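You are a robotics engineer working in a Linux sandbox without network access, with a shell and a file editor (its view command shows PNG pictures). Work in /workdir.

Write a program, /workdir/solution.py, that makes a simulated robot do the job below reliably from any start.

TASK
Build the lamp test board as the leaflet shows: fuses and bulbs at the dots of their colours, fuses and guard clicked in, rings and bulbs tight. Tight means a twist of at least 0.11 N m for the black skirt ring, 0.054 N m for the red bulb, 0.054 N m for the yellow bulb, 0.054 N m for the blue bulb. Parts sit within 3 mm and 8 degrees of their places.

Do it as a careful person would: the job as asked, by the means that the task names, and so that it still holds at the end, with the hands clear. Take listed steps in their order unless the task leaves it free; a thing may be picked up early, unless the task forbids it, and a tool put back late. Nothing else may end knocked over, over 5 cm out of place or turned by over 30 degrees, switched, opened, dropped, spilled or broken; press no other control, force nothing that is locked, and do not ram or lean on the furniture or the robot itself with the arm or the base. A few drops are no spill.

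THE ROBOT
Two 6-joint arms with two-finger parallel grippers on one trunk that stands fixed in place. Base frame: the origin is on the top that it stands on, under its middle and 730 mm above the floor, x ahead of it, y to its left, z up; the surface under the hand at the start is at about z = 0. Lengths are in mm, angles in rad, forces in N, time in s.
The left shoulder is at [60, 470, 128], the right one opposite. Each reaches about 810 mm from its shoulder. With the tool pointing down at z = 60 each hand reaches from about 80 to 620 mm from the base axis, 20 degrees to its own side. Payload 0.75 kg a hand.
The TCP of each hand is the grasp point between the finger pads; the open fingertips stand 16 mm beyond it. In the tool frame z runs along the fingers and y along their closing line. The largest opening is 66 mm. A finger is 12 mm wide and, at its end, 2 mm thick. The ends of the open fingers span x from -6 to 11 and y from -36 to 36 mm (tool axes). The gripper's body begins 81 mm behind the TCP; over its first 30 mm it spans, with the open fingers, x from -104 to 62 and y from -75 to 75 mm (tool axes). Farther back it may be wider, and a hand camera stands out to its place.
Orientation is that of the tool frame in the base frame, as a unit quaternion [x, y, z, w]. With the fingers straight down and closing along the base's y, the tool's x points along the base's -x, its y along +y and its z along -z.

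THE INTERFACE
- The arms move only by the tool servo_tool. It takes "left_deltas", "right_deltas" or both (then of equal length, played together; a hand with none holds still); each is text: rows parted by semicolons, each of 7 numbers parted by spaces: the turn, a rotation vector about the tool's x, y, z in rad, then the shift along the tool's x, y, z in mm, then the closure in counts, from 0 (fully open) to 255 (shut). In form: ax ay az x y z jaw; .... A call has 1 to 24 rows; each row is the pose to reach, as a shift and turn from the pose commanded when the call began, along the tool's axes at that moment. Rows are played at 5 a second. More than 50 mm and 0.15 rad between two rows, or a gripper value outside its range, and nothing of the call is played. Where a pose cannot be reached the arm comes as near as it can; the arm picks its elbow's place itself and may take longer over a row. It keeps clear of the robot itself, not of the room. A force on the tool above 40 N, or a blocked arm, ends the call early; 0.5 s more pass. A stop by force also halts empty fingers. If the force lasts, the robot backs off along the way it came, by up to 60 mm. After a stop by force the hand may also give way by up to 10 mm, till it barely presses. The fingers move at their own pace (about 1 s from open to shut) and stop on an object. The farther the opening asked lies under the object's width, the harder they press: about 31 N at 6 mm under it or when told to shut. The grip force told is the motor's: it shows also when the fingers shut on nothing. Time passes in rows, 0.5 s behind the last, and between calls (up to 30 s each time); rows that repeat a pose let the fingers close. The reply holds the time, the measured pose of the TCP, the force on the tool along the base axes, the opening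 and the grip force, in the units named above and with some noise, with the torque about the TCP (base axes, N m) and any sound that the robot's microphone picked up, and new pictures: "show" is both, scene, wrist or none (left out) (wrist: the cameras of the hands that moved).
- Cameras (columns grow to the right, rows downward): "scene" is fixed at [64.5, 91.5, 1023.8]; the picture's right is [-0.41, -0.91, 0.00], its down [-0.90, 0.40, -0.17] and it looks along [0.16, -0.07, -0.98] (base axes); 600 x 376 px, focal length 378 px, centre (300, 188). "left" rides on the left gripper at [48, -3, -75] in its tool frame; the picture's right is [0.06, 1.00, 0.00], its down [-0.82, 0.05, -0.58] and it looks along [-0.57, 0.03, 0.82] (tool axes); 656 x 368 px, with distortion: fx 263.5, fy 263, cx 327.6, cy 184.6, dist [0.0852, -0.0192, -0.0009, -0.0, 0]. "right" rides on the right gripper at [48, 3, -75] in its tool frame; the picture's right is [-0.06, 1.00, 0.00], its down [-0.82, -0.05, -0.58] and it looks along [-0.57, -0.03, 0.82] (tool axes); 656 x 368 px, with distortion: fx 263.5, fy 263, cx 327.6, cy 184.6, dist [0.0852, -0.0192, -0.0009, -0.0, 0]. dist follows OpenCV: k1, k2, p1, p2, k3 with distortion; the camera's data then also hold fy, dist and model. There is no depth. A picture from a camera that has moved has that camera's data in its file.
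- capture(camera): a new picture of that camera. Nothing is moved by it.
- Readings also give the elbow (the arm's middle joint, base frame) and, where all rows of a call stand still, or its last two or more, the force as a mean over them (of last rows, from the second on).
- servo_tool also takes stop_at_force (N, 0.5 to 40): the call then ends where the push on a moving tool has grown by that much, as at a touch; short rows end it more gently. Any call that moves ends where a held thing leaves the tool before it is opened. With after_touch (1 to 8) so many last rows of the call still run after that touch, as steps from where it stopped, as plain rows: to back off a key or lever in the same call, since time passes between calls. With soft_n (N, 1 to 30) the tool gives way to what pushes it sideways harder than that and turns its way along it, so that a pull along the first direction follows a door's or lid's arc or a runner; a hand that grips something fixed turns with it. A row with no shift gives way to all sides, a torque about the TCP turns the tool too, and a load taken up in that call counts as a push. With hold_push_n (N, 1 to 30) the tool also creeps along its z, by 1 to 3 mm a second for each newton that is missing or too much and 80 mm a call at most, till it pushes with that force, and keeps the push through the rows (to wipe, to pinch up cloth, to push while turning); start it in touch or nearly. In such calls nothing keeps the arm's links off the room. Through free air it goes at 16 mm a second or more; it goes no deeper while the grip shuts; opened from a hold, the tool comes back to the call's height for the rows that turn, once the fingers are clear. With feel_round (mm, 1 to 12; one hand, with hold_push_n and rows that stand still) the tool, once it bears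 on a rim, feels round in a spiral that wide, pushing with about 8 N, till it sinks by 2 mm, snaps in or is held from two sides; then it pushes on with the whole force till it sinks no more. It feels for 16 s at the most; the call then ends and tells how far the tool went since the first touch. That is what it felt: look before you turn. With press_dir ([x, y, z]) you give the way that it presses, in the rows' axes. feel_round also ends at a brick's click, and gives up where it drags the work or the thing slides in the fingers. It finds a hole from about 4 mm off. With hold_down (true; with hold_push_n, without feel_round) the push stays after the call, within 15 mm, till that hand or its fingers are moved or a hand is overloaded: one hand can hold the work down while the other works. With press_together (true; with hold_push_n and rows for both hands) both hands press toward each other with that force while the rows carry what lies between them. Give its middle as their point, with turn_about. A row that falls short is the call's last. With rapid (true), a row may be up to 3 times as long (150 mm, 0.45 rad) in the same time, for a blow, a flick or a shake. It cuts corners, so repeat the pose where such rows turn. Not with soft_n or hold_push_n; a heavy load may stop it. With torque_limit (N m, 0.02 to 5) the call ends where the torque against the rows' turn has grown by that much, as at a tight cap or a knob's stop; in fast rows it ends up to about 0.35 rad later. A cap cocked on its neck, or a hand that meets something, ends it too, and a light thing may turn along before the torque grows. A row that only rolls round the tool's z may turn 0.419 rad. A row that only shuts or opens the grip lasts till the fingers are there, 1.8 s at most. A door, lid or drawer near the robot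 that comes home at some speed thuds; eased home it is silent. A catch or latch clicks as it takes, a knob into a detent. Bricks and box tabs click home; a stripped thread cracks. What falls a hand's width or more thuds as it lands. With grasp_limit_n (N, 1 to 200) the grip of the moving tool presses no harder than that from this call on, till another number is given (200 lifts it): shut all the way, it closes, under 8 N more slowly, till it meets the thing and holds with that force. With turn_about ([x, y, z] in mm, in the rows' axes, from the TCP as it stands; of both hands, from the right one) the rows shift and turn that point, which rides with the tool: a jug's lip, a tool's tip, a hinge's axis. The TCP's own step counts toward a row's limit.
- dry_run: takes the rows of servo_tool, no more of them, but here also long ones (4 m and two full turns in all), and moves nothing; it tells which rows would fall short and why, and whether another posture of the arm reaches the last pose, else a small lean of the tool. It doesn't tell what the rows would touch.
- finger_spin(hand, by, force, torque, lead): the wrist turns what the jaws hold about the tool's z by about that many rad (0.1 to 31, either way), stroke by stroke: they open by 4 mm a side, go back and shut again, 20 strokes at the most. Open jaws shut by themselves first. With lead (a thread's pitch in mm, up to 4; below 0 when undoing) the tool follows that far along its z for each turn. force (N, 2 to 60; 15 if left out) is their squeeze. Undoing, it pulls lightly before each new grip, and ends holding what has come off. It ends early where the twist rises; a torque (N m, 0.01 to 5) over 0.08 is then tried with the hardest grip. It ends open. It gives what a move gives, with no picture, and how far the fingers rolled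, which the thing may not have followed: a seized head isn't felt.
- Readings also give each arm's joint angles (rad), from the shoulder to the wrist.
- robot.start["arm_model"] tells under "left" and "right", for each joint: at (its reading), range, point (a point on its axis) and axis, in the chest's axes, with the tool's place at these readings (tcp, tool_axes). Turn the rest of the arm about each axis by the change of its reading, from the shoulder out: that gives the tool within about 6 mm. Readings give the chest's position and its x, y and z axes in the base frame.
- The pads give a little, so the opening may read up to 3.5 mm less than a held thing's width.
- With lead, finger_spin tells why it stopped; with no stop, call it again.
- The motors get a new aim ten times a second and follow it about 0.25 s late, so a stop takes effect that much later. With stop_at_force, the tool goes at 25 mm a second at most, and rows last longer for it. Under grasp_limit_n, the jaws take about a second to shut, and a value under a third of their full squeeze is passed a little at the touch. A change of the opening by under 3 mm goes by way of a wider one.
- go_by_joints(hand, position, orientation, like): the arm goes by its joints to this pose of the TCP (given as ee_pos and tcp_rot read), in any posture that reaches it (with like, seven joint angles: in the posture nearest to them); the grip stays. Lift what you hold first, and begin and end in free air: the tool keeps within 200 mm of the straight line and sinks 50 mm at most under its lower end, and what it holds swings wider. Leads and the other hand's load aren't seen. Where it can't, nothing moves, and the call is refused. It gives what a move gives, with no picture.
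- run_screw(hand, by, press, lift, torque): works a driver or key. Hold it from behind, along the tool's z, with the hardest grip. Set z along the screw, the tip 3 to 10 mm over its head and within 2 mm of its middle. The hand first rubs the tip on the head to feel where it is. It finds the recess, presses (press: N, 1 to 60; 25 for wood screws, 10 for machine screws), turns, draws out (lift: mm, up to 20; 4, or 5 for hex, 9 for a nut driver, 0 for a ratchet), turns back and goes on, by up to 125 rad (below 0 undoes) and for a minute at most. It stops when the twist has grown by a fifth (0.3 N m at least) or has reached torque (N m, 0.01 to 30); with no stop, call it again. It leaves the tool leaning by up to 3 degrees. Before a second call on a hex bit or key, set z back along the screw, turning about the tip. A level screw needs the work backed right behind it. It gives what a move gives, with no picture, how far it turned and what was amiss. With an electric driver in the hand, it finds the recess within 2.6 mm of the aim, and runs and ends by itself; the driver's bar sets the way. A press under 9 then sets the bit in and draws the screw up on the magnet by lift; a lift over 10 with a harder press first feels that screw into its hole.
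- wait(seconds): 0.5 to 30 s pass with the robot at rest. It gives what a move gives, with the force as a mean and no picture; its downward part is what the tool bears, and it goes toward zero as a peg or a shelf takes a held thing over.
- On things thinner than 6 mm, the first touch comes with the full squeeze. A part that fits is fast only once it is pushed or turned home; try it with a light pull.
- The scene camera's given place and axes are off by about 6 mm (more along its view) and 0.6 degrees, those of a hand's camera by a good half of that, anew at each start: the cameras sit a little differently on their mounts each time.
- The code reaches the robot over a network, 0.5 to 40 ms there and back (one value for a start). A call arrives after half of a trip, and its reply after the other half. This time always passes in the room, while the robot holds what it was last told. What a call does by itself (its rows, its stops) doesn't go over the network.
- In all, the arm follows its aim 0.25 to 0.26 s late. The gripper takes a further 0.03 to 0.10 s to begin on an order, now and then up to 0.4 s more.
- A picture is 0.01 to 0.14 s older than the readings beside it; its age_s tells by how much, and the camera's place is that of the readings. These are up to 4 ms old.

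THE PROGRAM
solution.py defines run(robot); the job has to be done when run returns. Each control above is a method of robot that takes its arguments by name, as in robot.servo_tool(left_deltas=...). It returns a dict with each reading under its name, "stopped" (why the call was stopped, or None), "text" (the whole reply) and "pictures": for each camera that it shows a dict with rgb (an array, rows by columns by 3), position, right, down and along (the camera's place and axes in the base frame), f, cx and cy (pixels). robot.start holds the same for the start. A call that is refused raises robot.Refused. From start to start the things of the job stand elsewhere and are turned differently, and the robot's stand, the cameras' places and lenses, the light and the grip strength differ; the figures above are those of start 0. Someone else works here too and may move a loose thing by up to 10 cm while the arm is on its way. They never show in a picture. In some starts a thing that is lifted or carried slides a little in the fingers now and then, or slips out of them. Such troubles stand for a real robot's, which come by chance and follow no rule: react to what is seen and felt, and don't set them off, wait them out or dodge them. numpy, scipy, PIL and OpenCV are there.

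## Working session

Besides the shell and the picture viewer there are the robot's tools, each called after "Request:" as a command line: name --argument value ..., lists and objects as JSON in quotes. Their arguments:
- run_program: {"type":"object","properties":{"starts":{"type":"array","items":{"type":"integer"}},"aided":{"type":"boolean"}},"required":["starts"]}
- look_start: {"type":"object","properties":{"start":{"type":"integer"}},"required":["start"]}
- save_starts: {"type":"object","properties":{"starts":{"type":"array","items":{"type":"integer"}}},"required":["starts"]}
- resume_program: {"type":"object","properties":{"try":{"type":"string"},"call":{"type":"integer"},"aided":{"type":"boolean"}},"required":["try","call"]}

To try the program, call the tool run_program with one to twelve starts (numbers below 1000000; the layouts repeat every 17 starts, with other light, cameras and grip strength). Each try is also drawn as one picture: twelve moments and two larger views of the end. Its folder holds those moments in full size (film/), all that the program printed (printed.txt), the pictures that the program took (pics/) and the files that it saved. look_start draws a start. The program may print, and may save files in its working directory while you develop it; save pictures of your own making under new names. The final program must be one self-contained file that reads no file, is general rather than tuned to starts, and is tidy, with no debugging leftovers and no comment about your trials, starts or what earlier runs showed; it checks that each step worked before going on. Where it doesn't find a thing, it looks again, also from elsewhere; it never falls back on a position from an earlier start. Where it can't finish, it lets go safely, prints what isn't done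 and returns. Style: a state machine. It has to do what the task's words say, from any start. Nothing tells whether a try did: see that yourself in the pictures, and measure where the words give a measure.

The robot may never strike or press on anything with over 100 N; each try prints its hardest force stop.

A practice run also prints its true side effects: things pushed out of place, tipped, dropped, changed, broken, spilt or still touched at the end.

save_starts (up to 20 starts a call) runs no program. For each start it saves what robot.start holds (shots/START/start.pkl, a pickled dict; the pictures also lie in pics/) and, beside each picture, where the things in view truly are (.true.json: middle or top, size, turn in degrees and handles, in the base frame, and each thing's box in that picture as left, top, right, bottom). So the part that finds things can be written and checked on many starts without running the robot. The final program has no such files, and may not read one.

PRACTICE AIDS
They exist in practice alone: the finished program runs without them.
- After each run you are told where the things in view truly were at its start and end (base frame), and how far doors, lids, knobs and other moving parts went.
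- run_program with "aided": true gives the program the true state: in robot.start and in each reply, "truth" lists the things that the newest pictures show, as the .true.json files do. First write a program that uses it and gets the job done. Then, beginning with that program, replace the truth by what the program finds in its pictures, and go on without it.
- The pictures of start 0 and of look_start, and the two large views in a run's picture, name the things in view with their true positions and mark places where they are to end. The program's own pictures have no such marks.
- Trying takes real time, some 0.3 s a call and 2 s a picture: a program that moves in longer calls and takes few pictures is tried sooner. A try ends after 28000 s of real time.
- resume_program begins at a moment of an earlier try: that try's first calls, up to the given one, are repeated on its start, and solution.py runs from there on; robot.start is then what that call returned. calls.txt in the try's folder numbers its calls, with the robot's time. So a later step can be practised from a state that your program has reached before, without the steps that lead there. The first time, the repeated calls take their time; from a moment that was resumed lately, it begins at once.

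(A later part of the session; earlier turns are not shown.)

```bash
cd /workdir && cat src/g_parts.py src/h_station.py | head -700
```

```text
from f_room import *

# ---------------------------------------------------------------- the parts

LEANING = np.array([6, 6, 6, 0.2, 0.2, 0.3])  # how far a part that does not lie flat may be from a guess
PAINTS = {"red": unit([1, -0.8, -0.3]), "yellow": unit([0.4, 0.6, -1]), "blue": unit([-1, 0, 1])}
NEAR_AND_FAR = ((8, 4, 2.5), (20, 8, 4, 2.5))  # pixels within which a fit seeks edges, round by round


def best_of(fits):
    return max(fits, key=lambda fit: fit.score)


def lean_cost(pitch):
    return 4 * pitch ** 2 + 0.5 * abs(pitch)


class Thread:
    """How a part is screwed on: mm a turn, turns, the twist that is tight, the squeeze for it and the seat's play in rad."""

    def __init__(self, pitch, turns, tight, squeeze, play):
        self.pitch, self.angle, self.squeeze, self.play = pitch, 2 * np.pi * turns, squeeze, play
        self.limit = tight + 0.03

    def advance(self, turned):
        return self.pitch * np.clip(turned, 0, self.angle) / (2 * np.pi)


class Kind:
    """A sort of part: its shape, its looks, how it is gripped and where it belongs. Its z is up once it is fitted."""

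    period = np.pi  # it looks the same when turned by this much about z; None if it is round
    rests = ((np.eye(4), 1),)  # how it may lie on the table, and at how many headings to try each
    spread = np.array([5, 5, 1.2, 0.008, 0.008, 0.3])  # how far its pose may be from such a guess
    held_spread = np.array([2, 1, 2, 0.02, 0.06, 0.06])  # the same in the fingers, in the tool's axes
    swings = (-0.24, -0.12, 0.12, 0.24)  # turns by which a fit may be stuck beside the true heading
    floats = False  # whether it is found at any height, as on a rack
    pitches = (0, 0.15, -0.15, 0.3, -0.3, 0.45, -0.45)  # by which the fingers may lean when they hold it
    rack = 0.0  # how far a wooden rack, which looks like bare table, may reach round where it is found
    sunk = -np.inf  # up to which height its seat hides it
    stances = None  # the ways it may point, if a look from above does not tell
    thread = None
    clicks = False

    def symmetries(self):
        """The turns that leave the part as it is."""
        return [spin(angle) for angle in np.arange(0, 6.28, self.period or np.pi / 12)]

    def turned_like(self, T, other):
        """The pose that looks like T and is turned most like the other."""
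        angle = heading(T[:3, :3].T @ other[:3, 0])
        return T @ spin(angle - wrap(angle, self.period) if self.period else angle)

    def grip(self, angle=0.0, pitch=0.0, along=0.0):
        """The part's pose in the tool's axes."""
        return shift(0.5 if self.thread else 2.0, 0, self.depth) @ inverse(pointing_down(self.handle + along * X, angle, pitch))

    def grips(self):
        """The ways to hold the part, each with a cost."""
        return [(lean_cost(pitch), self.grip(angle, pitch))
                for pitch in self.pitches for angle in np.arange(0, self.period or 0.1, np.pi / 12)]

    def end_grips(self):
        """Ways to draw the part out from where the fingers find no room at its middle."""
        return []

    def outlines(self, view, local, above):
        """Masks of the part's tell-tale patch in a picture, and of a band round it."""
        inner, outer = np.zeros((2, view.rows, view.columns), np.uint8)
        corners = apply(local, np.maximum(self.patch, (-np.inf, -np.inf, above)))
        view.cover(inner, corners, 0)
        view.cover(outer, corners, 2 + int(1000 / length(corners.mean(0))))
        return inner > 0, outer > inner

    def fit(self, view, guess, spread=None, reaches=(8, 4, 2.5), hidden=None, axes=np.eye(3), above=-np.inf):
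        """Fits the part near a pose; the fit's score tells from 0 to 1 how well the picture bears it out."""
        def edges_for(eye):
            edges = self.edges(eye)
            return edges[edges.points[:, 2] > above]

        pivot = pose(axes, apply(guess, self.middle))
        local, back = inverse(view.camera) @ pivot, inverse(pivot) @ guess
        hidden, spread = view.hidden if hidden is None else hidden, self.spread if spread is None else spread
        fit = Fit(view, edges_for, lambda values: local @ step_pose(values) @ back, spread, reaches, hidden)
        fit.pose, fit.score = view.camera @ fit.local, 0.0
        if fit.support > 0.3 and abs(fit.values[2]) < 2.5 * spread[2] + 2:
            cue = self.cue_in(view)
            inner, outer = (cue[mask & (hidden == 0)] for mask in self.outlines(view, fit.local, above))
            contrast = inner.sum() / max(len(inner), 1) - 0.5 * outer.sum() / max(len(outer), 1)
            fit.score = fit.support * float(np.clip(contrast / self.contrast, 0, 1))
        return fit

    def polish(self, view, fit, hidden, spread=None):
        """The best of the fits that begin turned, nearer and farther than this one."""
        for starts in ([(angle, 0) for angle in self.swings], [(0, share) for share in (-0.04, 0, 0.04)]):
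            middle = apply(fit.pose, self.middle)
            sight = middle - view.camera[:3, 3]
            guesses = [shift(*middle + share * sight * self.floats) @ spin(angle) @ shift(*-middle) @ fit.pose for angle, share in starts]
            fit = best_of([fit] + [self.fit(view, guess, spread, (5, 2.5), hidden) for guess in guesses])
        return fit

    def refit(self, view, guess, hidden):
        """Fits the part from near by, where it was seen from afar. It may lean on something."""
        middle = apply(guess, self.middle)
        first = best_of(self.fit(view, guess, None, reaches, hidden) for reaches in NEAR_AND_FAR)
        best = best_of([self.polish(view, first, hidden)] + self.seek(view, hidden, middle))
        if best.score < 0.8:
            first = best_of(self.fit(view, T, LEANING, reaches, hidden) for T in (guess, best.pose) for reaches in NEAR_AND_FAR)
            leaning = self.polish(view, first, hidden, LEANING)
            if leaning.score > best.score + 0.1:
                return leaning
        return best

    def cue_in(self, view):
        if self.name not in view.cues:
            view.cues[self.name] = self.cue(view)
        return view.cues[self.name]

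    def spots(self, view, rest, hidden):
        """Places, with a heading, where a picture shows a patch of the part's colour and size."""
        cell, height, eye = self.half[1] / 4, apply(rest, self.middle)[2], view.camera[:3, 3]
        steps = np.arange(-1.6, 1.6, cell / (eye[2] - height)) * (eye[2] - height)
        places = np.stack(np.meshgrid(eye[0] + steps, eye[1] + steps, [height], indexing="ij"), -1)[:, :, 0]
        pixels = view.project(places)
        shown = view.shows(pixels, hidden).astype(np.float32)
        cue = shown * view.sample(self.cue_in(view).astype(np.float32), pixels)
        steps = np.arange(-1, 1.001, 1 / (self.half[0] // cell + 6)) * (self.half[0] // cell + 6) * cell
        offsets = np.stack(np.meshgrid(steps, steps, [0], indexing="ij"), -1)[:, :, 0]
        headings, scores = np.arange(0, np.pi, np.pi / 24 if self.half[0] > self.half[1] else np.pi), []
        for angle in headings:
            along, across = np.abs(offsets @ level(angle)), offsets @ level(angle + np.pi / 2)
            radius = np.hypot(np.maximum(along - self.half[0] + self.half[1], 0), across) / self.half[1]
            inner, outer = ((mask / mask.sum()).astype(np.float32) for mask in (radius < 1, abs(radius - 2) < 0.35))
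            scores.append(cv2.filter2D(cue, -1, inner) / np.maximum(cv2.filter2D(shown, -1, inner), 0.8)
                          - cv2.filter2D(cue, -1, outer) / np.maximum(cv2.filter2D(shown, -1, outer), 0.1))
        score = np.max(scores, 0)
        peaks = np.argwhere((score > 0.3) & (score == cv2.dilate(score, np.ones((11, 11)))))
        found = []
        for i, j in sorted(peaks, key=lambda peak: -score[tuple(peak)]):
            if len(found) < 8 and all(length(places[i, j] - other) > self.half[0] for other, _ in found):
                found.append((places[i, j], headings[np.argmax([layer[i, j] for layer in scores])]))
        return found

    def fit_any_way(self, view, rest, place, angle, tries, hidden=None):
        """The best of the fits that begin at several headings."""
        span = self.period if self.period and tilt(rest) < 0.1 else 2 * np.pi
        centred = shift(*-apply(rest, self.middle)) @ rest
        reach = np.clip(round(130 * self.half[1] / length(place - view.camera[:3, 3])), 6, 20)
        return best_of(self.fit(view, shift(*place) @ spin(angle + span * k / tries) @ centred, None, (reach, 4, 2.5), hidden)
                       for k in range(tries))

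    def seek(self, view, hidden, near=None):
        """Fits of all that looks like this part in a picture, or near a place in it."""
        fits = [self.fit_any_way(view, rest, place, angle, tries, hidden) for rest, tries in self.rests
                for place, angle in self.spots(view, rest, hidden) if near is None or length((place - near)[:2]) < 30]
        fits = [self.polish(view, fit, hidden) for fit in fits if fit.score > 0.4 and fit.share > 0.5]
        return [fit for fit in fits if fit.score > 0.5 and fit.share > 0.5]


class Fuse(Kind):
    middle, half, contrast = 0 * Z, (7, 7), 0.65
    corners = lathe((5.1, -19), (5.1, 19))[:, ::-1]
    patch = lathe((4.6, -9), (4.6, 9))[:, ::-1]
    rests = ((shift(0, 0, 11), 10),)
    spread = np.array([5, 5, 5, 0.012, 0.012, 0.3])
    held_spread = np.array([2, 1, 1.5, 0.02, 0.02, 0.06])
    handle, depth, width = 0 * Z, 12.0, 10.0
    seat_height, entry, clicks = 31.0, 5.0, True
    end_play = 1.0
    rack, floats = 65.0, True

    def __init__(self, colour):
        self.colour, self.name = colour, f"{colour} fuse"

    def symmetries(self):
        return [pose(turn(X * roll)) @ flip for roll in (0, 0.12, -0.12) for flip in super().symmetries()]

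    def grips(self):
        return [(lean_cost(pitch), self.grip(0, pitch)) for pitch in self.pitches]

    def end_grips(self):
        return [(lean_cost(pitch), self.grip(0, pitch, 18.5)) for pitch in self.pitches[:3]]

    def cue(self, view):
        return view.painted(self.colour)

    def edges(self, eye):
        paint = PAINTS[self.colour]
        edges = [flanks(eye, -8.5 * X, 8.5 * X, 4.85, paint, 1.2)]
        for end in (-1, 1):
            band, cap = (circle(end * x * X, radius, count=24, axes=(Y, Z)) for x, radius in ((9.3, 4.85), (18.85, 4.9)))
            band = band[facing(band, eye, 0.2)]
            edges += [Edges(band.points, band.along, -end * X, paint), cap[facing(cap, eye, 0.2) | (eye[0] * end > 25)],
                      flanks(eye, end * 10 * X, end * 18 * X, 4.97, ANY, 1.5, 0.35)]
        return joined(edges)


class Guard(Kind):
    name = "clear guard"
    middle, half, contrast = 11 * Z, (77, 14), 0.5
    corners = patch = np.vstack([box(x, 13, 0, 21.5) for x in (77, 46, 15)])
    handle, depth, width = 14 * Z, 8.0, 26.0
    seat_height, entry, clicks = 18.5, 15.0, True
    end_play = 3.0

    def grips(self):
        return [(lean_cost(pitch) + abs(along) / 40, self.grip(0, pitch, along))
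                for pitch in self.pitches for along in (0, 20, -20, 40, -40)]

    def cue(self, view):
        warmth = (view.tone[..., 1] ** 2 - view.tone[..., 2] ** 2) / (view.value + 10)
        wooden = (view.wooden() & (view.hidden == 0)).astype(np.float32)
        usual = cv2.blur(warmth * wooden, (161, 161)) / (cv2.blur(wooden, (161, 161)) + 1e-3)
        return (cv2.blur(warmth, (3, 3)) < 0.75 * usual) & (view.saturation > 0.17) & (np.abs(view.hue - 20) < 20)

    def edges(self, eye):
        return box_rim(eye, (-77, -13, 0), (77, 13, 20.7), unit([-0.2, -0.6, 1]), 2.0, 0.4)


class Foot(Kind):
    name = "cream foot"
    middle, half, contrast = 10 * Z, (22, 22), 0.65
    corners = patch = np.vstack([box(29, 20, 0, 7.5), lathe((17.8, 23.8))])
    rests = ((np.eye(4), 8),)
    handle, depth, width = 17 * Z, 10.0, 35.5
    seat_height, entry = 19.0, 7.0

    def cue(self, view):
        return (view.saturation < 0.33) & (view.value > 85) & ((np.abs(view.hue - 50) < 26) | (view.value > 240))

    def edges(self, eye):
        plate = joined([box_rim(eye, (-28.87, -19.83, 0), (28.87, 19.83, 7.5), unit([0, 0.5, 1]))]
                       + [circle((x, 0, 7.5), 2.6, -BRIGHT, 14) for x in (-23.45, 23.45)])
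        outer, inner = circle(Z * 23.5, 17.2, ANY, 48, 0.6), circle(Z * 23.3, 15.7, -BRIGHT, 48)
        collar = joined([outer, inner[facing(inner, eye)]])
        return joined([beside(plate, eye, 19, 0, 24), collar[np.abs(collar.points[:, 0]) > 6.5]])


class Shell(Kind):
    name = "brass shell"
    middle, half, contrast = 16 * Z, (14, 14), 0.6
    patch = lathe((14.2, 0), (14.2, 25))
    corners = np.vstack([patch, box(3, 17.7, 10, 15)])
    rests = ((np.eye(4), 6),)
    handle, depth, width = 21 * Z, 12.0, 28.5
    seat_height, entry, sunk = 27.0, 16.0, 17.0

    def grips(self):
        """Best between the lugs, with one of them in sight."""
        return [(cost + 2 * (abs(grip[1, 1]) - 0.55) ** 2 + (abs(grip[1, 1]) > 0.8), grip) for cost, grip in super().grips()]

    def polish(self, view, fit, hidden, spread=None):
        """Turns the fit so that the lugs lie where the picture is more golden than beside them."""
        band = joined([circle(15 * Z, radius, count=120) for radius in (15.5, 16.2, 16.9)])
        points = beside(band, inverse(fit.local)[:3, 3], 14.8, 0, 25).points
        pixels = view.image_of(apply(fit.local, points))
        colours = view.sample(view.rgb, pixels).astype(float)
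        gold = colours @ (-0.5, 1, -0.5) / (colours[:, 0] + 20)
        angles = np.radians(np.arange(-90, 90, 3))
        apart = np.abs(wrap(np.arctan2(-points[:, 0], points[:, 1]) - angles[:, None], np.pi))
        on, off = (mask & view.shows(pixels, hidden) for mask in (apart < 0.15, np.abs(apart - 0.35) < 0.12))
        rise = on @ gold / np.maximum(on.sum(1), 1) - off @ gold / np.maximum(off.sum(1), 1)
        angle = angles[np.argmax(rise * np.sqrt(np.minimum(on.sum(1), off.sum(1)).clip(0, 20)))]
        return self.fit(view, fit.pose @ spin(angle), spread, (4, 2.5), hidden)

    def cue(self, view):
        golden = (np.abs(view.hue - 47) < 17) & ((view.saturation > 0.35) | (view.value > 240))
        return golden | ((np.abs(view.hue - 30) < 14) & (view.saturation > 0.73))

    def edges(self, eye):
        foot = circle(Z * 0.8, 14.3, ANY, 40, 0.6)
        lugs = joined([box_rim(eye, (-2.9, low, 10), (2.9, high, 15), ANY, 1.0, 1.0)
                       for low, high in ((14, 17.7), (-17.7, -14))])
        return joined([circle(Z * 24.8, 14.2, ANY, 48), circle(Z * 24.8, 13.3, ANY, 48, 0.6),
                       flanks(eye, 2 * Z, 24 * Z, 14.2, weight=0.6), foot[facing(foot, eye, 0.1)],
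                       beside(lugs, eye, 14.8, 0, 25)])


class Ring(Kind):
    name, period = "black ring", None
    middle, half, contrast = 16 * Z, (20, 20), 0.5
    corners = patch = lathe((22, 0), (21.2, 27))
    handle, depth, width = 19 * Z, 9.0, 42.5
< truncated lines 284-308 >
...range(1900)])  # from upright to lying
    thread = Thread(pitch=3.6, turns=1.5, tight=0.054, squeeze=12.0, play=0.16)

    def __init__(self, colour):
        self.colour, self.name = colour, f"{colour} bulb"

    def cue(self, view):
        return view.painted(self.colour)

    def edges(self, eye):
        ball, band = ball_rim(eye, self.middle, 22.25, PAINTS[self.colour], 64), circle(Z * 28, 14.3, ANY, 40)
        neck = joined([band[facing(band, eye, 0.15)], flanks(eye, 22 * Z, 28 * Z, 14.1, ANY, 1.0),
                       flanks(eye, 7 * Z, 21 * Z, 12.9, ANY, 2.0, 0.5)])
        sight = unit(eye - neck.points)
        clear = np.linalg.norm(np.cross(self.middle - neck.points, sight), axis=1) > 23.5
        return joined([ball[ball.points[:, 2] > 40], neck[clear]])

    def turned_like(self, T, other):
        return shift(*apply(T, self.middle) - apply(other, self.middle)) @ other

    def votes(self, view, middle, hidden):
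        """For each stance, how well a picture shows the glass's cone, and a neck that is paler than what is beside it."""
        paint = self.cue_in(view).astype(np.float32)
        pale = np.clip(2.2 - 4 * view.saturation, 0, 1) * (view.value > 55) * (1 - paint)
        eye, axes = view.camera[:3, 3] - middle, self.stances[:, None, :, 2]
        aside = unit(np.cross(axes, eye))
        front = np.cross(aside, axes)

        def mean(cue, profile, angles):
            outward = np.cos(angles)[:, None] * front + np.sin(angles)[:, None] * aside
            points = np.hstack([radius * outward + (height - self.middle[2]) * axes for radius, height in profile])
            pixels = view.project(middle + points)
            clear = (np.linalg.norm(np.cross(points, unit(eye - points)), axis=2) > 23.5) & view.shows(pixels, hidden)
            return (clear * view.sample(cue, pixels)).sum(1) / np.maximum(clear.sum(1), 1), clear.mean(1)

        arc = np.linspace(-1.4, 1.4, 13)
        painted, shown = mean(paint, ((17.3, 35), (15.8, 32), (14.3, 29)), arc)
        votes = shown * (painted - 0.7) * 2
        for heights, weight, least in (((25.5, 23.5, 21.5), 1.0, 0.25), ((18, 14, 10), 0.4, 0.1)):
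            paleness, shown = mean(pale, [(13, height) for height in heights], arc)
            around = [mean(pale, list(itertools.product((16.5, 19), heights)), [angle])[0] for angle in (-1.57, 1.57)]
            votes += weight * shown * (paleness - 0.5 * (np.max(around, 0) + np.mean(around, 0)) - least)
        return votes

    def standing(self, middle, votes):
        """The pose with the most votes that keeps the neck above the table. Nearly upright counts as upright."""
        possible = middle[2] - self.middle[2] * self.stances[:, 2, 2] > -12
        stance = self.stances[np.argmax(votes - 10 * ~possible)]
        return pose(stance if tilt(stance) > 0.15 else np.eye(3), middle) @ shift(*-self.middle)
from g_parts import *

# ---------------------------------------------------------------- moving about and looking

PARK = (300, 470, 260)
# For the left hand: x, y, z, yaw and pitch in degrees. The right hand mirrors them.
SURVEY = ((380, 380, 230, 0, -20), (380, 150, 230, 0, -20), (230, 130, 230, 0, -20), (100, 200, 230, -70, -15),
          (200, 330, 230, -20, -20))
SECOND_SURVEY = ((440, 300, 220, 50, 10), (420, 120, 200, -60, 10), (300, 60, 200, 30, -10), (170, 90, 220, -110, -10),
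                 (90, 180, 200, -165, 0), (380, 470, 220, -70, 0))
SAFE_HEIGHT = 125.0  # of the tool, above every part of the kit


class Part:
    """One part of the kit. Its pose is None while its place is not known."""

    def __init__(self, kind):
        self.kind, self.pose, self.seat = kind, None, None
        self.wedged = False  # the fingers caught something else along with it
        self.sized_up_at = np.inf  # where it was when it was last seen from the side

    @property
    def middle(self):
        return apply(self.pose, self.kind.middle)


class Station:
    """The two arms and what is known of the table."""

    def __init__(self, robot, parts):
        self.robot, self.parts = robot, parts
        self.arms = [Arm(robot, name) for name in ("left", "right")]
        self.room = Room()
        self.board = self.first_place = None  # the base's pose, and its corners when the table was surveyed
        self.views, self.sightings, self.finger_fits = [], [], {}
        self.finds = []  # each kind and pose in which a part was found

    def bodies(self, without=None):
        """The corners of the base and of each part whose place is known."""
        if self.board is None:
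            return []
        return [apply(self.board, box(*BOARD_HALF, 0, BOARD_TOP))] + self.part_bodies(without)

    def part_bodies(self, without=None):
        return [apply(part.pose, part.kind.corners) for part in self.parts if part.pose is not None and part is not without]

    def free_round(self, places, without=None, caution=1.0):
        """How far places on the table are from the parts, and from the racks on which they may have been found."""
        free = Solids(self.part_bodies(without)).clearances(places)
        for kind, T in self.finds:
            if kind.rack:
                free = np.minimum(free, np.linalg.norm(places - T[:3, 3], axis=1) - caution * kind.rack)
        return free

    def move_board(self, seen):
        board = shift(*seen[:2, 3], 0) @ spin(heading(seen[:3, 0]))
        for part in self.parts:
            if part.seat is not None:
                part.pose = board @ inverse(self.board) @ part.pose
        self.board = board

    def clearance(self, arm, q, solids, points=None):
        points = apply(arm.chain.tool(q + arm.offsets), hand_points(arm.width) if points is None else points)
        return min(solids.clearances(points).min(), self.room.clearance(points), arm_clearance(arm, q))

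    def park(self, arm):
        goal = pointing_down(np.multiply(PARK, [1, arm.side, 1]), 0.0)
        if length(goal[:3, 3] - arm.tool[:3, 3]) > 60:
            q = arm.solve(goal)
            q[5] = np.clip(arm.q[5], -1.6, 1.6)
            self.travel(arm, arm.chain.tool(q + arm.offsets), alone=False)

    def make_way_for(self, arm):
        self.park(next(other for other in self.arms if other is not arm))

    def travel(self, arm, goal, load=None, alone=True):
        """Takes the tool to a pose by the lowest way that is clear. The load's corners are in the tool's axes."""
        if alone:
            self.make_way_for(arm)
        arm.fix_aim()
        solids, here = Solids(self.bodies()), arm.tool
        points = hand_points(max(arm.width, arm.jaw))
        points = points if load is None else np.vstack([points, load])
        ends = [arm.q, arm.solve(goal)]
        enough = min([20.0] + [self.clearance(arm, q, solids, points) - 2 for q in ends])
        middle = (here[:3, 3] + goal[:3, 3]) / 2
        best = (-np.inf, ends)
        for rise, detour in itertools.product((None, 0, 20, 45, 80, 140), (0, 0.5, 1)):
            stops = list(ends)
            if rise is not None:
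                height = max(here[2, 3], goal[2, 3]) + rise
                stops[1:1] = [arm.solve(shift(0, 0, height - T[2, 3]) @ T) for T in (here, goal)]
            if detour:
                half = len(stops) // 2
                q = arm.between(stops[half - 1], stops[half], 0.5)
                aside = ([260, 200 * arm.side, 0] - middle) * [detour, detour, 0]
                stops.insert(half, np.r_[arm.chain.solve(shift(*aside) @ arm.chain.tool(q))[:5], q[5]])
            stops = stops[:1] + [b for a, b in zip(stops, stops[1:]) if length(b - a) > 0.004]
            way = [q for a, b in zip(stops, stops[1:]) for q in arm.straight(a, b)] or ends[1:]
            least = min(self.clearance(arm, q, solids, points) for q in way)
            if least > best[0] + 2:
                best = (least, way)
            if least >= enough:
                break
        #D if best[0] < 8: log('tight way', best[0], enough, goal[:3, 3])
        arm.follow(best[1])

    def look(self, arm):
        reply = arm.play([arm.aim], show="wrist")
        view = View(reply["pictures"][arm.name], arm.q)
        if arm.width > OPEN - 1 and self.board is None:
            fit = fit_fingers(view, arm.told_mount, OPEN)
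            if arm.name not in self.finger_fits or fit.support > self.finger_fits[arm.name].support:
                self.finger_fits[arm.name] = fit
                arm.mount = arm.told_mount @ step_pose(fit.values)
        view.camera = arm.camera_at(view.q)
        hide_fingers(view, arm.mount, arm.width)
        #D event('view', arm=arm.name, q=arm.q, truth=SPY.truth, width=arm.width, camera=view.camera, mount=arm.mount, tool=arm.tool, board=self.board)
        return view

    def viewpoint(self, arm, target, distance, roll, pitch=0.0, slant=0.25, lowest=SAFE_HEIGHT):
        """A tool pose from which the camera sees the target at this slant to the fingers, leaning if it must."""
        outward = heading(target - arm.chain.shoulder)
        solids = Solids(self.bodies())
        for lean in np.radians([0, 8, -8, 16, -16, 24, 32, -24, 40]):
            T = pose(turn(-level(outward + np.pi / 2) * lean)) @ pointing_down(0 * Z, outward + roll, pitch)
            T[:3, 3] = target - T[:3, :3] @ (arm.mount[:3, 3] + distance * unit([-slant, 0, 1]))
            T[2, 3] = max(T[2, 3], lowest + 70 * abs(np.sin(lean)))
            q = arm.solve(T, 0.04)
            if q is not None and self.clearance(arm, q, solids, hand_points(OPEN)) > 15:
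                return T
        return None

    def look_from(self, arm, goal):
        """A picture from this pose, or from as near to it as the arm gets."""
        try:
            self.travel(arm, goal)
        except Trouble:
            arm.move(raised(arm.tool, 30))
        return self.look(arm)

    def side_views(self, arm, part):
        """Pictures of a part from low down, from those sides where no other part is in the way."""
        solids, target = Solids(self.part_bodies(part)), part.middle * [1, 1, 0.6]
        arm.jaw = OPEN
        for roll in (0.0, 1.8, -1.8, 0.9, -0.9, 2.6, -2.6):
            goal = self.viewpoint(arm, target, 220, roll, 0.1, 1.1, 85)
            if goal is not None and solids.clearances(np.linspace(target, (goal @ arm.mount)[:3, 3], 25)[3:]).min() > 8:
                yield self.look_from(arm, goal)

    def survey_from(self, arm, goal):
        view = self.look_from(arm, goal)
        self.views.append((arm, view))
        fit = find_board(view)
        if fit is not None:
            self.sightings.append(Sighting(arm, view, fit))

    def rounds(self, spots, arms=None):
        """Each arm with each of these poses to look from."""
        return [(arm, pointing_down((x, y * arm.side, z), np.radians(yaw * arm.side), np.radians(pitch)))
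                for arm in arms or self.arms for x, y, z, yaw, pitch in spots]

    def calibrate(self):
        self.board = calibrate(self.arms, self.sightings, [self.finger_fits[arm.name] for arm in self.arms])
        self.first_place = self.bodies()[0]
        for arm, view in self.views:
            view.camera = arm.camera_at(view.q)

    def chart(self):
        #D if not self.views: return
        known = [self.first_place] + [apply(T, kind.corners) for kind, T in self.finds]
        self.room.chart([view for _, view in self.views], lambda view: view.hidden_with(known))

    def hidden_from_search(self, view):
        """What a search for loose parts passes over: the parts that are known, and the base's dots and clips."""
        marks = [box(*BLOCK_HALF, BOARD_TOP, 33) + FUSE_Y * Y] + [lamp_dot(i) + lathe((6, 0)) for i in range(3)]
        return view.hidden_with(self.part_bodies() + [apply(self.board, mark) for mark in marks])

    def take_stock(self, kind, views, doubted=()):
        """Gives the missing parts of a kind the places on which the pictures agree best."""
        missing = [part for part in self.parts if part.kind is kind and part.pose is None]
        if not missing:
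            return
        masks = [self.hidden_from_search(view) for view in views]
        fits = sorted((fit for view, mask in zip(views, masks) for fit in kind.seek(view, mask)), key=lambda fit: -fit.score)
        places, ranked = list(doubted), []
        for fit in fits:
            middle = apply(fit.pose, kind.middle)
            if len(ranked) == 10 or any(length((middle - other)[:2]) < 18 for other in places):
                continue
            places.append(middle)
            checks = [kind.fit(view, fit.pose, hidden=mask) for view, mask in zip(views, masks)
                      if unit(view.camera[:3, 3] - middle)[2] > 0.55 and view.shows(view.project(middle), mask)]
            scores = [check.score for check in checks if check.share > 0.6]
            remote = np.clip(max(middle[0] - 560, abs(middle[1]) - 450) / 1000, 0, 0.1)
            ranked.append(((sum(scores) + fit.score + 0.5) / (len(scores) + 2) - remote, fit.pose))
        ranked.sort(key=lambda entry: -entry[0])
        #D log('stock', kind.name, *[f'{e:.2f}{truth_error(kind, T)}' for e, T in ranked[:len(missing) + 2]])
        for part, (evidence, T) in zip(missing, ranked):
            if evidence > (0.55 if len(views) > 1 else 0.6):
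                part.pose = T
                self.finds.append((kind, T))

    def see_board(self, view, near, held=()):
        """The base's pose as a picture shows it round the point near, or None if it is not where it was."""
        hidden = view.hidden_with(self.part_bodies() + list(held))
        for spread, reaches in (([1.5, 1.5, 0.6, 0.003, 0.003, 0.01], (8, 4, 2.5)), ([6, 6, 0.6, 0.003, 0.003, 0.08], (24, 10, 4, 2.5))):
            fit = fit_board(view, self.board, spread, reaches, hidden, near)
            #D log('  board', fit.support, fit.count, fit.values[:3], fit.values[3:] * 1000, np.sqrt(np.diag(fit.covariance))[:3])
            if fit.support > 0.75 and fit.count >= 30:
                seen = view.camera @ fit.local
                self.move_board(seen)
                return seen
        return None

    def study_board(self):
        """Looks at the base from many sides with each hand, which tells how the arms truly stand."""
        self.calibrate()
        for arm in self.arms[::-1]:
            middle = apply(self.board, (0, -15, BOARD_TOP))
            nearer = self.board[:3, 0] * np.sign(self.board[:3, 0] @ (arm.chain.shoulder - middle))
            for roll, along, distance, pitch in ((0.0, -30, 190, 0.2), (1.0, 70, 230, -0.25), (2.4, 0, 190, 0.0),
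                                                 (1.6, -40, 180, 0.15), (0.0, 50, 260, -0.3), (-1.2, 80, 180, 0.1),
                                                 (-2.3, 20, 240, -0.2), (-1.6, -20, 180, -0.1)):
                goal = self.viewpoint(arm, middle + along * nearer, distance, roll * arm.side, pitch)
                if goal is not None:
                    self.survey_from(arm, goal)
        self.calibrate()
```

```bash
cd /workdir && cat src/i_plan.py && cat build.py && cat dev/common.py && python3 build.py common t9 && python3 -c "import solution"
```

```text
from h_station import *

# ---------------------------------------------------------------- choosing hand and grip

HOVER = 22.0  # how far above its goal the tool stops to look
STOPOVER_COST = 1.2  # of setting a part down on the way to grip it anew


def opening_for(kind):
    return min(kind.width + 17, OPEN)


def stretch_cost(q):
    """An arm that is nearly straight lands less exactly."""
    return 2 * max(1.4 - q[2], 0) ** 2 + 12 * max(0.95 - q[2], 0) ** 2


def solids_beside(station, part, place):
    """The base and the other parts, but for those that are stacked at this place."""
    board, *others = station.bodies(part)
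    return Solids([board] + [body for body in others if length((body.mean(0) - place)[:2]) > 8])


class Plan:
    """Which arm takes a part, how it holds it, and the part's poses when it is taken and when it is let go."""

    def __init__(self, cost=np.inf, arm=None, grip=None, source=None, target=None):
        self.cost, self.arm, self.grip, self.source, self.target = cost, arm, grip, source, target
        self.final = True


class Planner:
    """Finds the cheapest way to take a part to its seat."""

    def __init__(self, station, part, target, barred):
        self.station, self.part, self.kind, self.target, self.barred = station, part, part.kind, target, barred
        self.solids = solids_beside(station, part, target[:3, 3])
        self.points = hand_points(opening_for(part.kind))

    def cost_at(self, arm, tool, rise):
        """What it costs to work with the tool in this pose, coming from so far above."""
        q, above = arm.solve(tool, 0.06), arm.solve(raised(tool, rise), 0.03)
        if q is None or above is None or apply(tool, self.points)[:, 2].min() < -2.5:
            return np.inf
        if any(other is arm and length(pose_step(inverse(T) @ tool) * [1, 1, 1, 50, 50, 50]) < 15 for other, T in self.barred):
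            return np.inf
        room = min(self.station.clearance(arm, angles, self.solids, self.points) for angles in (q, above))
        crowding = 0.03 * max(8 - room, 0) + 0.1 * max(2 - room, 0) ** 2
        return stretch_cost(q) + 0.03 * q[5] ** 2 + 0.5 * (np.pi - tilt(tool)) + crowding

    def best_turn(self, arm, T, grip, rise):
        """The cost and pose of the cheapest of the part's like poses."""
        options = [T @ same for same in self.kind.symmetries()]
        tools = [option @ inverse(grip) for option in options]
        costs = [self.cost_at(arm, tool, rise) if tool[2, 2] < -0.6 else np.inf for tool in tools]
        return min(costs), options[int(np.argmin(costs))]

    def direct(self, source, targets, grips, limit=np.inf):
        """The cheapest plan, if one costs less than the limit, that takes the part from a pose to one of these."""
        best = Plan(limit)
        for arm in self.station.arms:
            if max(length((T[:3, 3] - arm.chain.shoulder)[:2]) for T in (source, targets[0])) > 740:
                continue
            for cost, grip in grips:
                if cost >= best.cost:
                    continue
                taking, turned = self.best_turn(arm, source, grip, 50)
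                for target in targets if cost + taking < best.cost else ():
                    leaving, goal = self.best_turn(arm, target, grip, self.kind.entry + HOVER)
                    if cost + taking + leaving < best.cost:
                        best = Plan(cost + taking + leaving, arm, grip, turned, goal)
        return best

    def stopovers(self):
        """Bare places on the table for the part, the handiest first."""
        room, size = self.station.room, np.linalg.norm(self.kind.corners[:, :2], axis=1).max()
        places = room.places[::2, ::2][room.bare[::2, ::2] > size]
        free = np.min([self.station.free_round(places, self.part), Solids(self.station.bodies()[:1]).clearances(places),
                       room.at(room.bare, places)], 0)
        spans = np.array([np.linalg.norm((places - arm.chain.shoulder)[:, :2], axis=1) for arm in self.station.arms])
        first, second = (spans[int(T[1, 3] < 0)] for T in (self.part.pose, self.target))
        costs = (np.maximum(first - 520, 0) + np.maximum(second - 520, 0) + 3 * np.maximum(260 - spans.min(0), 0)
                 + 5 * np.maximum(size + 25 - free, 0) + 2 * np.maximum(150 - np.hypot(*places[:, :2].T), 0)
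                 + 0.1 * np.linalg.norm(places - self.target[:3, 3], axis=1))
        costs[(free < size + 4) | (first > 680) | (second > 680)] = np.inf
        chosen = []
        while len(chosen) < 4 and costs.min(initial=np.inf) < np.inf:
            chosen.append(places[costs.argmin()])
            costs[np.linalg.norm(places - chosen[-1], axis=1) < 50] = np.inf
        return chosen

    def plan(self):
        kind, source, grips = self.kind, self.part.pose, self.kind.grips()
        best = Plan() if self.part.wedged else self.direct(source, [self.target], grips)
        for place in self.stopovers() if best.cost > STOPOVER_COST + 0.2 else ():
            spots = [shift(*place[:2], -kind.corners[:, 2].min()) @ spin(angle) for angle in np.arange(0, kind.period or 0.1, np.pi / 3)]
            there = self.direct(source, spots, kind.end_grips() if self.part.wedged else grips, best.cost - STOPOVER_COST)
            if there.arm is not None:
                onward = self.direct(there.target, [self.target], grips, best.cost - STOPOVER_COST - there.cost)
                if onward.arm is not None:
                    there.cost, there.final = there.cost + STOPOVER_COST + onward.cost, False
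                    best = there
        return best


class Sweep:
    """The longest clockwise stroke that an arm's last joint can make with open fingers round a seated part."""

    ROLLS = np.linspace(-2.6, 2.6, 21)

    def __init__(self, station, arm, part):
        self.arm, self.first, self.span = arm, 0.0, 0.0
        centre = apply(part.pose, part.kind.handle) + (part.kind.depth - 6) * Z
        if arm.solve(self.tool_at(centre), 0.03) is None:
            return
        solids, points = solids_beside(station, part, centre), hand_points(OPEN)
        postures = [arm.solve(self.tool_at(centre, roll)) for roll in self.ROLLS]
        free = arm.can_take(postures) & [station.clearance(arm, q, solids, points) > 0 for q in postures]
        for is_free, run in itertools.groupby(zip(free, self.ROLLS), key=lambda pair: pair[0]):
            rolls = [roll for _, roll in run]
            if is_free and rolls[-1] - rolls[0] > self.span:
                self.first, self.span = rolls[0], rolls[-1] - rolls[0]

    def tool_at(self, centre, roll=None):
        """The upright tool at a place, as it stands at the begin of a stroke or at another roll."""
        arm = self.arm
        q = arm.solve(pointing_down(centre, 0.0))
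        q[5] = (self.first if roll is None else roll) * arm.chain.sense
        return arm.chain.tool(q + arm.offsets)


def awkwardness(arms, board):
    """By how many mm the worst seat of a base in this pose is too near or too far for the arm that suits it best."""
    def strain(arm, place):
        return max(-arm_clearance(arm, arm.solve(pointing_down(place, 0.0))), POLE_RADIUS + 80 - length(place[:2]),
                   length((place - arm.chain.shoulder)[:2]) - 600)

    places = [(i * LAMP_STEP, LAMP_Y, 125) for i in (-1, 0, 1)] + [(i * FUSE_STEP, FUSE_Y, 60) for i in (-1, 0, 1)]
    return max(min(strain(arm, place) for arm in arms) for place in apply(board, places))


class Tow:
    """How a hand takes the bare base by its fuse block, and the clear way along which it draws it to a handier place."""

    def __init__(self, station):
        board, solids = station.board, Solids(station.part_bodies())
        rim = apply(board, rectangle(0 * Z, *BOARD_HALF, step=10.0).points)

        def room(way):
            return min(station.free_round(rim + way, caution=0.45).min(), -station.room.at(station.room.depth, rim + way).max())

        least, options = min(10.0, room(0 * Z) - 4), [(awkwardness(station.arms, board), 0 * Z)]
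        for angle in np.arange(36) * np.pi / 18:
            for way in itertools.takewhile(lambda way: room(way) > least, np.outer(np.arange(10, 170, 10), level(angle))):
                strain = max(awkwardness(station.arms, shift(*way) @ board), -12)
                options.append((strain + 0.1 * length(way) - 0.2 * min(room(way), 30), way))
        self.way = min(options, key=lambda option: option[0])[1]

        def cost(arm, tool):
            postures = [arm.solve(T, 0.06) for T in (tool, raised(tool, 50), shift(*self.way) @ tool)]
            if any(q is None for q in postures):
                return np.inf
            return max(stretch_cost(q) + 0.03 * q[5] ** 2 - 0.05 * min(station.clearance(arm, q, solids), 20) for q in postures)

        tools = [board @ pointing_down((x, FUSE_Y, BOARD_TOP + FINGER_END), yaw) for x in (0, 50, -50) for yaw in (0, np.pi)]
        self.arm, self.tool = min(itertools.product(station.arms, tools), key=lambda pair: cost(*pair))
import sys,glob,re
parts=[re.sub(r'^from [a-z]_\w+ import \*\n+','',open(f).read()) for f in sorted(glob.glob('src/[a-z]_*.py'))]
s='\n\n'.join(p.rstrip('\n')+'\n' for p in parts)
saved=[a for a in sys.argv[1:] if a.endswith('.pkz')]; sys.argv=[a for a in sys.argv if a not in saved]
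if len(sys.argv)>1:
    s=re.sub(r'(?m)^(\s*)#D ',r'\1',s)
    s+='\n\n'+open('dev/hooks.py').read()+'\n'+'\n'.join(open(f'dev/{a}.py').read() for a in sys.argv[1:])
    for f in saved:
        import base64; n,name=re.search(r'state_(\d+)_(\w+)',f).groups(); s+=f'\nSAVED_N={n}; SAVED_STATE={name!r}\nSAVED={base64.b64encode(open(f,"rb").read())!r}\n'
else:
    s=re.sub(r'(?m)^\s*#D .*\n','',s)
open('solution.py','w').write(s); compile(s,'solution.py','exec'); print(len(s.split('\n')),'lines')
def truth_of(kind,T):
    best=None
    for e in EVENTS[::-1]:
        for t in e.get('truth') or []:
            if t['name'].split()[-1]==kind.name.split()[-1] and t['name'].split()[0]==kind.name.split()[0]:
                c=apply(T,(kind.corners.max(0)+kind.corners.min(0))/2); d=c-t['centre']
                if length(d)<25: return t,d
    return None,None
def truth_error(kind,T):
    t,d=truth_of(kind,T)
    if t is None: return f'(none at {T[:3,3].round()})'
    return f"({d[0]:.0f},{d[1]:.0f},{d[2]:.0f};{wrap(np.degrees(heading(T[:3,0]))-t['yaw'],180) if kind.period else 0:.0f})"
def truth_on_board():
    T=SPY.truth or []; b=[t for t in T if 'base' in t['name']]
    if b: truth_on_board.b=b[0]
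    if not hasattr(truth_on_board,'b'): return ''
    b=truth_on_board.b; B=inverse(shift(*b['centre'][:2],0)@spin(np.radians(b['yaw']))); s=f"base {b['centre'][:2]} {b['yaw']}"
    for t in T:
        p=apply(B,t['centre'])
        if t is not b and abs(p[0])<160 and abs(p[1])<75: s+=f" | {t['name'].split()[-1]} {p[0]:.0f},{p[1]:.0f} z{t['foot_top_z'][0]:.0f}-{t['foot_top_z'][1]:.0f} y{t['yaw']-b['yaw']:.0f} t{t['tilt']}"
    return s
def lp(T): return np.r_[T[:3,3],np.degrees(turn_vector(T[:3,:3]))].round(1)
def truth_on_board(seat=None):
    T=SPY.truth or []; b=[t for t in T if 'base' in t['name']]
    if b: truth_on_board.b=b[0]
    if not hasattr(truth_on_board,'b'): return ''
    b=truth_on_board.b; B=inverse(shift(*b['centre'][:2],0)@spin(np.radians(b['yaw']))); s=f"  base {b['centre'][0]:.0f},{b['centre'][1]:.0f} {b['yaw']:.0f}"
    for t in T:
        p=apply(B,t['centre'])
        if t is not b and abs(p[0])<160 and abs(p[1])<75 and (seat is None or length(p[:2]-seat.pose[:2,3])<24): s+=f" | {t['name'].split()[-1]} {p[0]:.0f},{p[1]:.0f} z{t['foot_top_z'][0]:.0f}-{t['foot_top_z'][1]:.0f} y{t['yaw']-b['yaw']:.0f} t{t['tilt']}"
    return s
def state(a,tag,goal,*more): log(' ',tag,a.tool[:3,3]-goal[:3,3],'w',a.width,a.grip,'F',a.force,'tw',a.twist,'lead',((a.aim-a.q-a.chain.sag(a.q))*1000).round(),*more)
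def on_state(job,state):
    n=state.__name__; log('--',n)
    if n in ('choose','reach_round','recover','search','tamp','check','finish'):
        S=job.station; keep=S.views,S.finger_fits,S.robot; S.views,S.finger_fits,S.robot=[],{},None; places=S.room.places; S.room.places=None
        for a in S.arms: a.robot=None
        import zlib; open(f'state_{SPY.n}_{n}.pkz','wb').write(zlib.compress(dumps(job)))
        S.views,S.finger_fits,S.robot=keep; S.room.places=places
        for a in S.arms: a.robot=S.robot
import io
def dumps(o):
    class P(pickle.Pickler):
        def persistent_id(s,x): return x.__name__ if isinstance(x,type) and globals().get(x.__name__) is x and x.__module__==Job.__module__ else None
    f=io.BytesIO(); P(f).dump(o); return f.getvalue()
def loads(b):
    class U(pickle.Unpickler):
        def persistent_load(s,n): return globals()[n]
    return U(io.BytesIO(b)).load()
def resumed(robot):
    import zlib,base64; job=loads(zlib.decompress(base64.b64decode(SAVED))); S=job.station; S.robot=robot; S.room.places=Room().places; SPY.n=SAVED_N
    for a in S.arms: a.robot=robot
    event('start',start=None,truth=robot.truth); return job
def main(robot):
    if 'SAVED' in globals(): job=resumed(robot); return job.run(getattr(job,SAVED_STATE))
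    event('start',start={k:v for k,v in robot.start.items() if k!='pictures'},truth=robot.truth)
    job=Job(robot); prepare(job); job.run()
def prepare(job): pass
def run(robot): guarded(main,robot)
2401 lines
```

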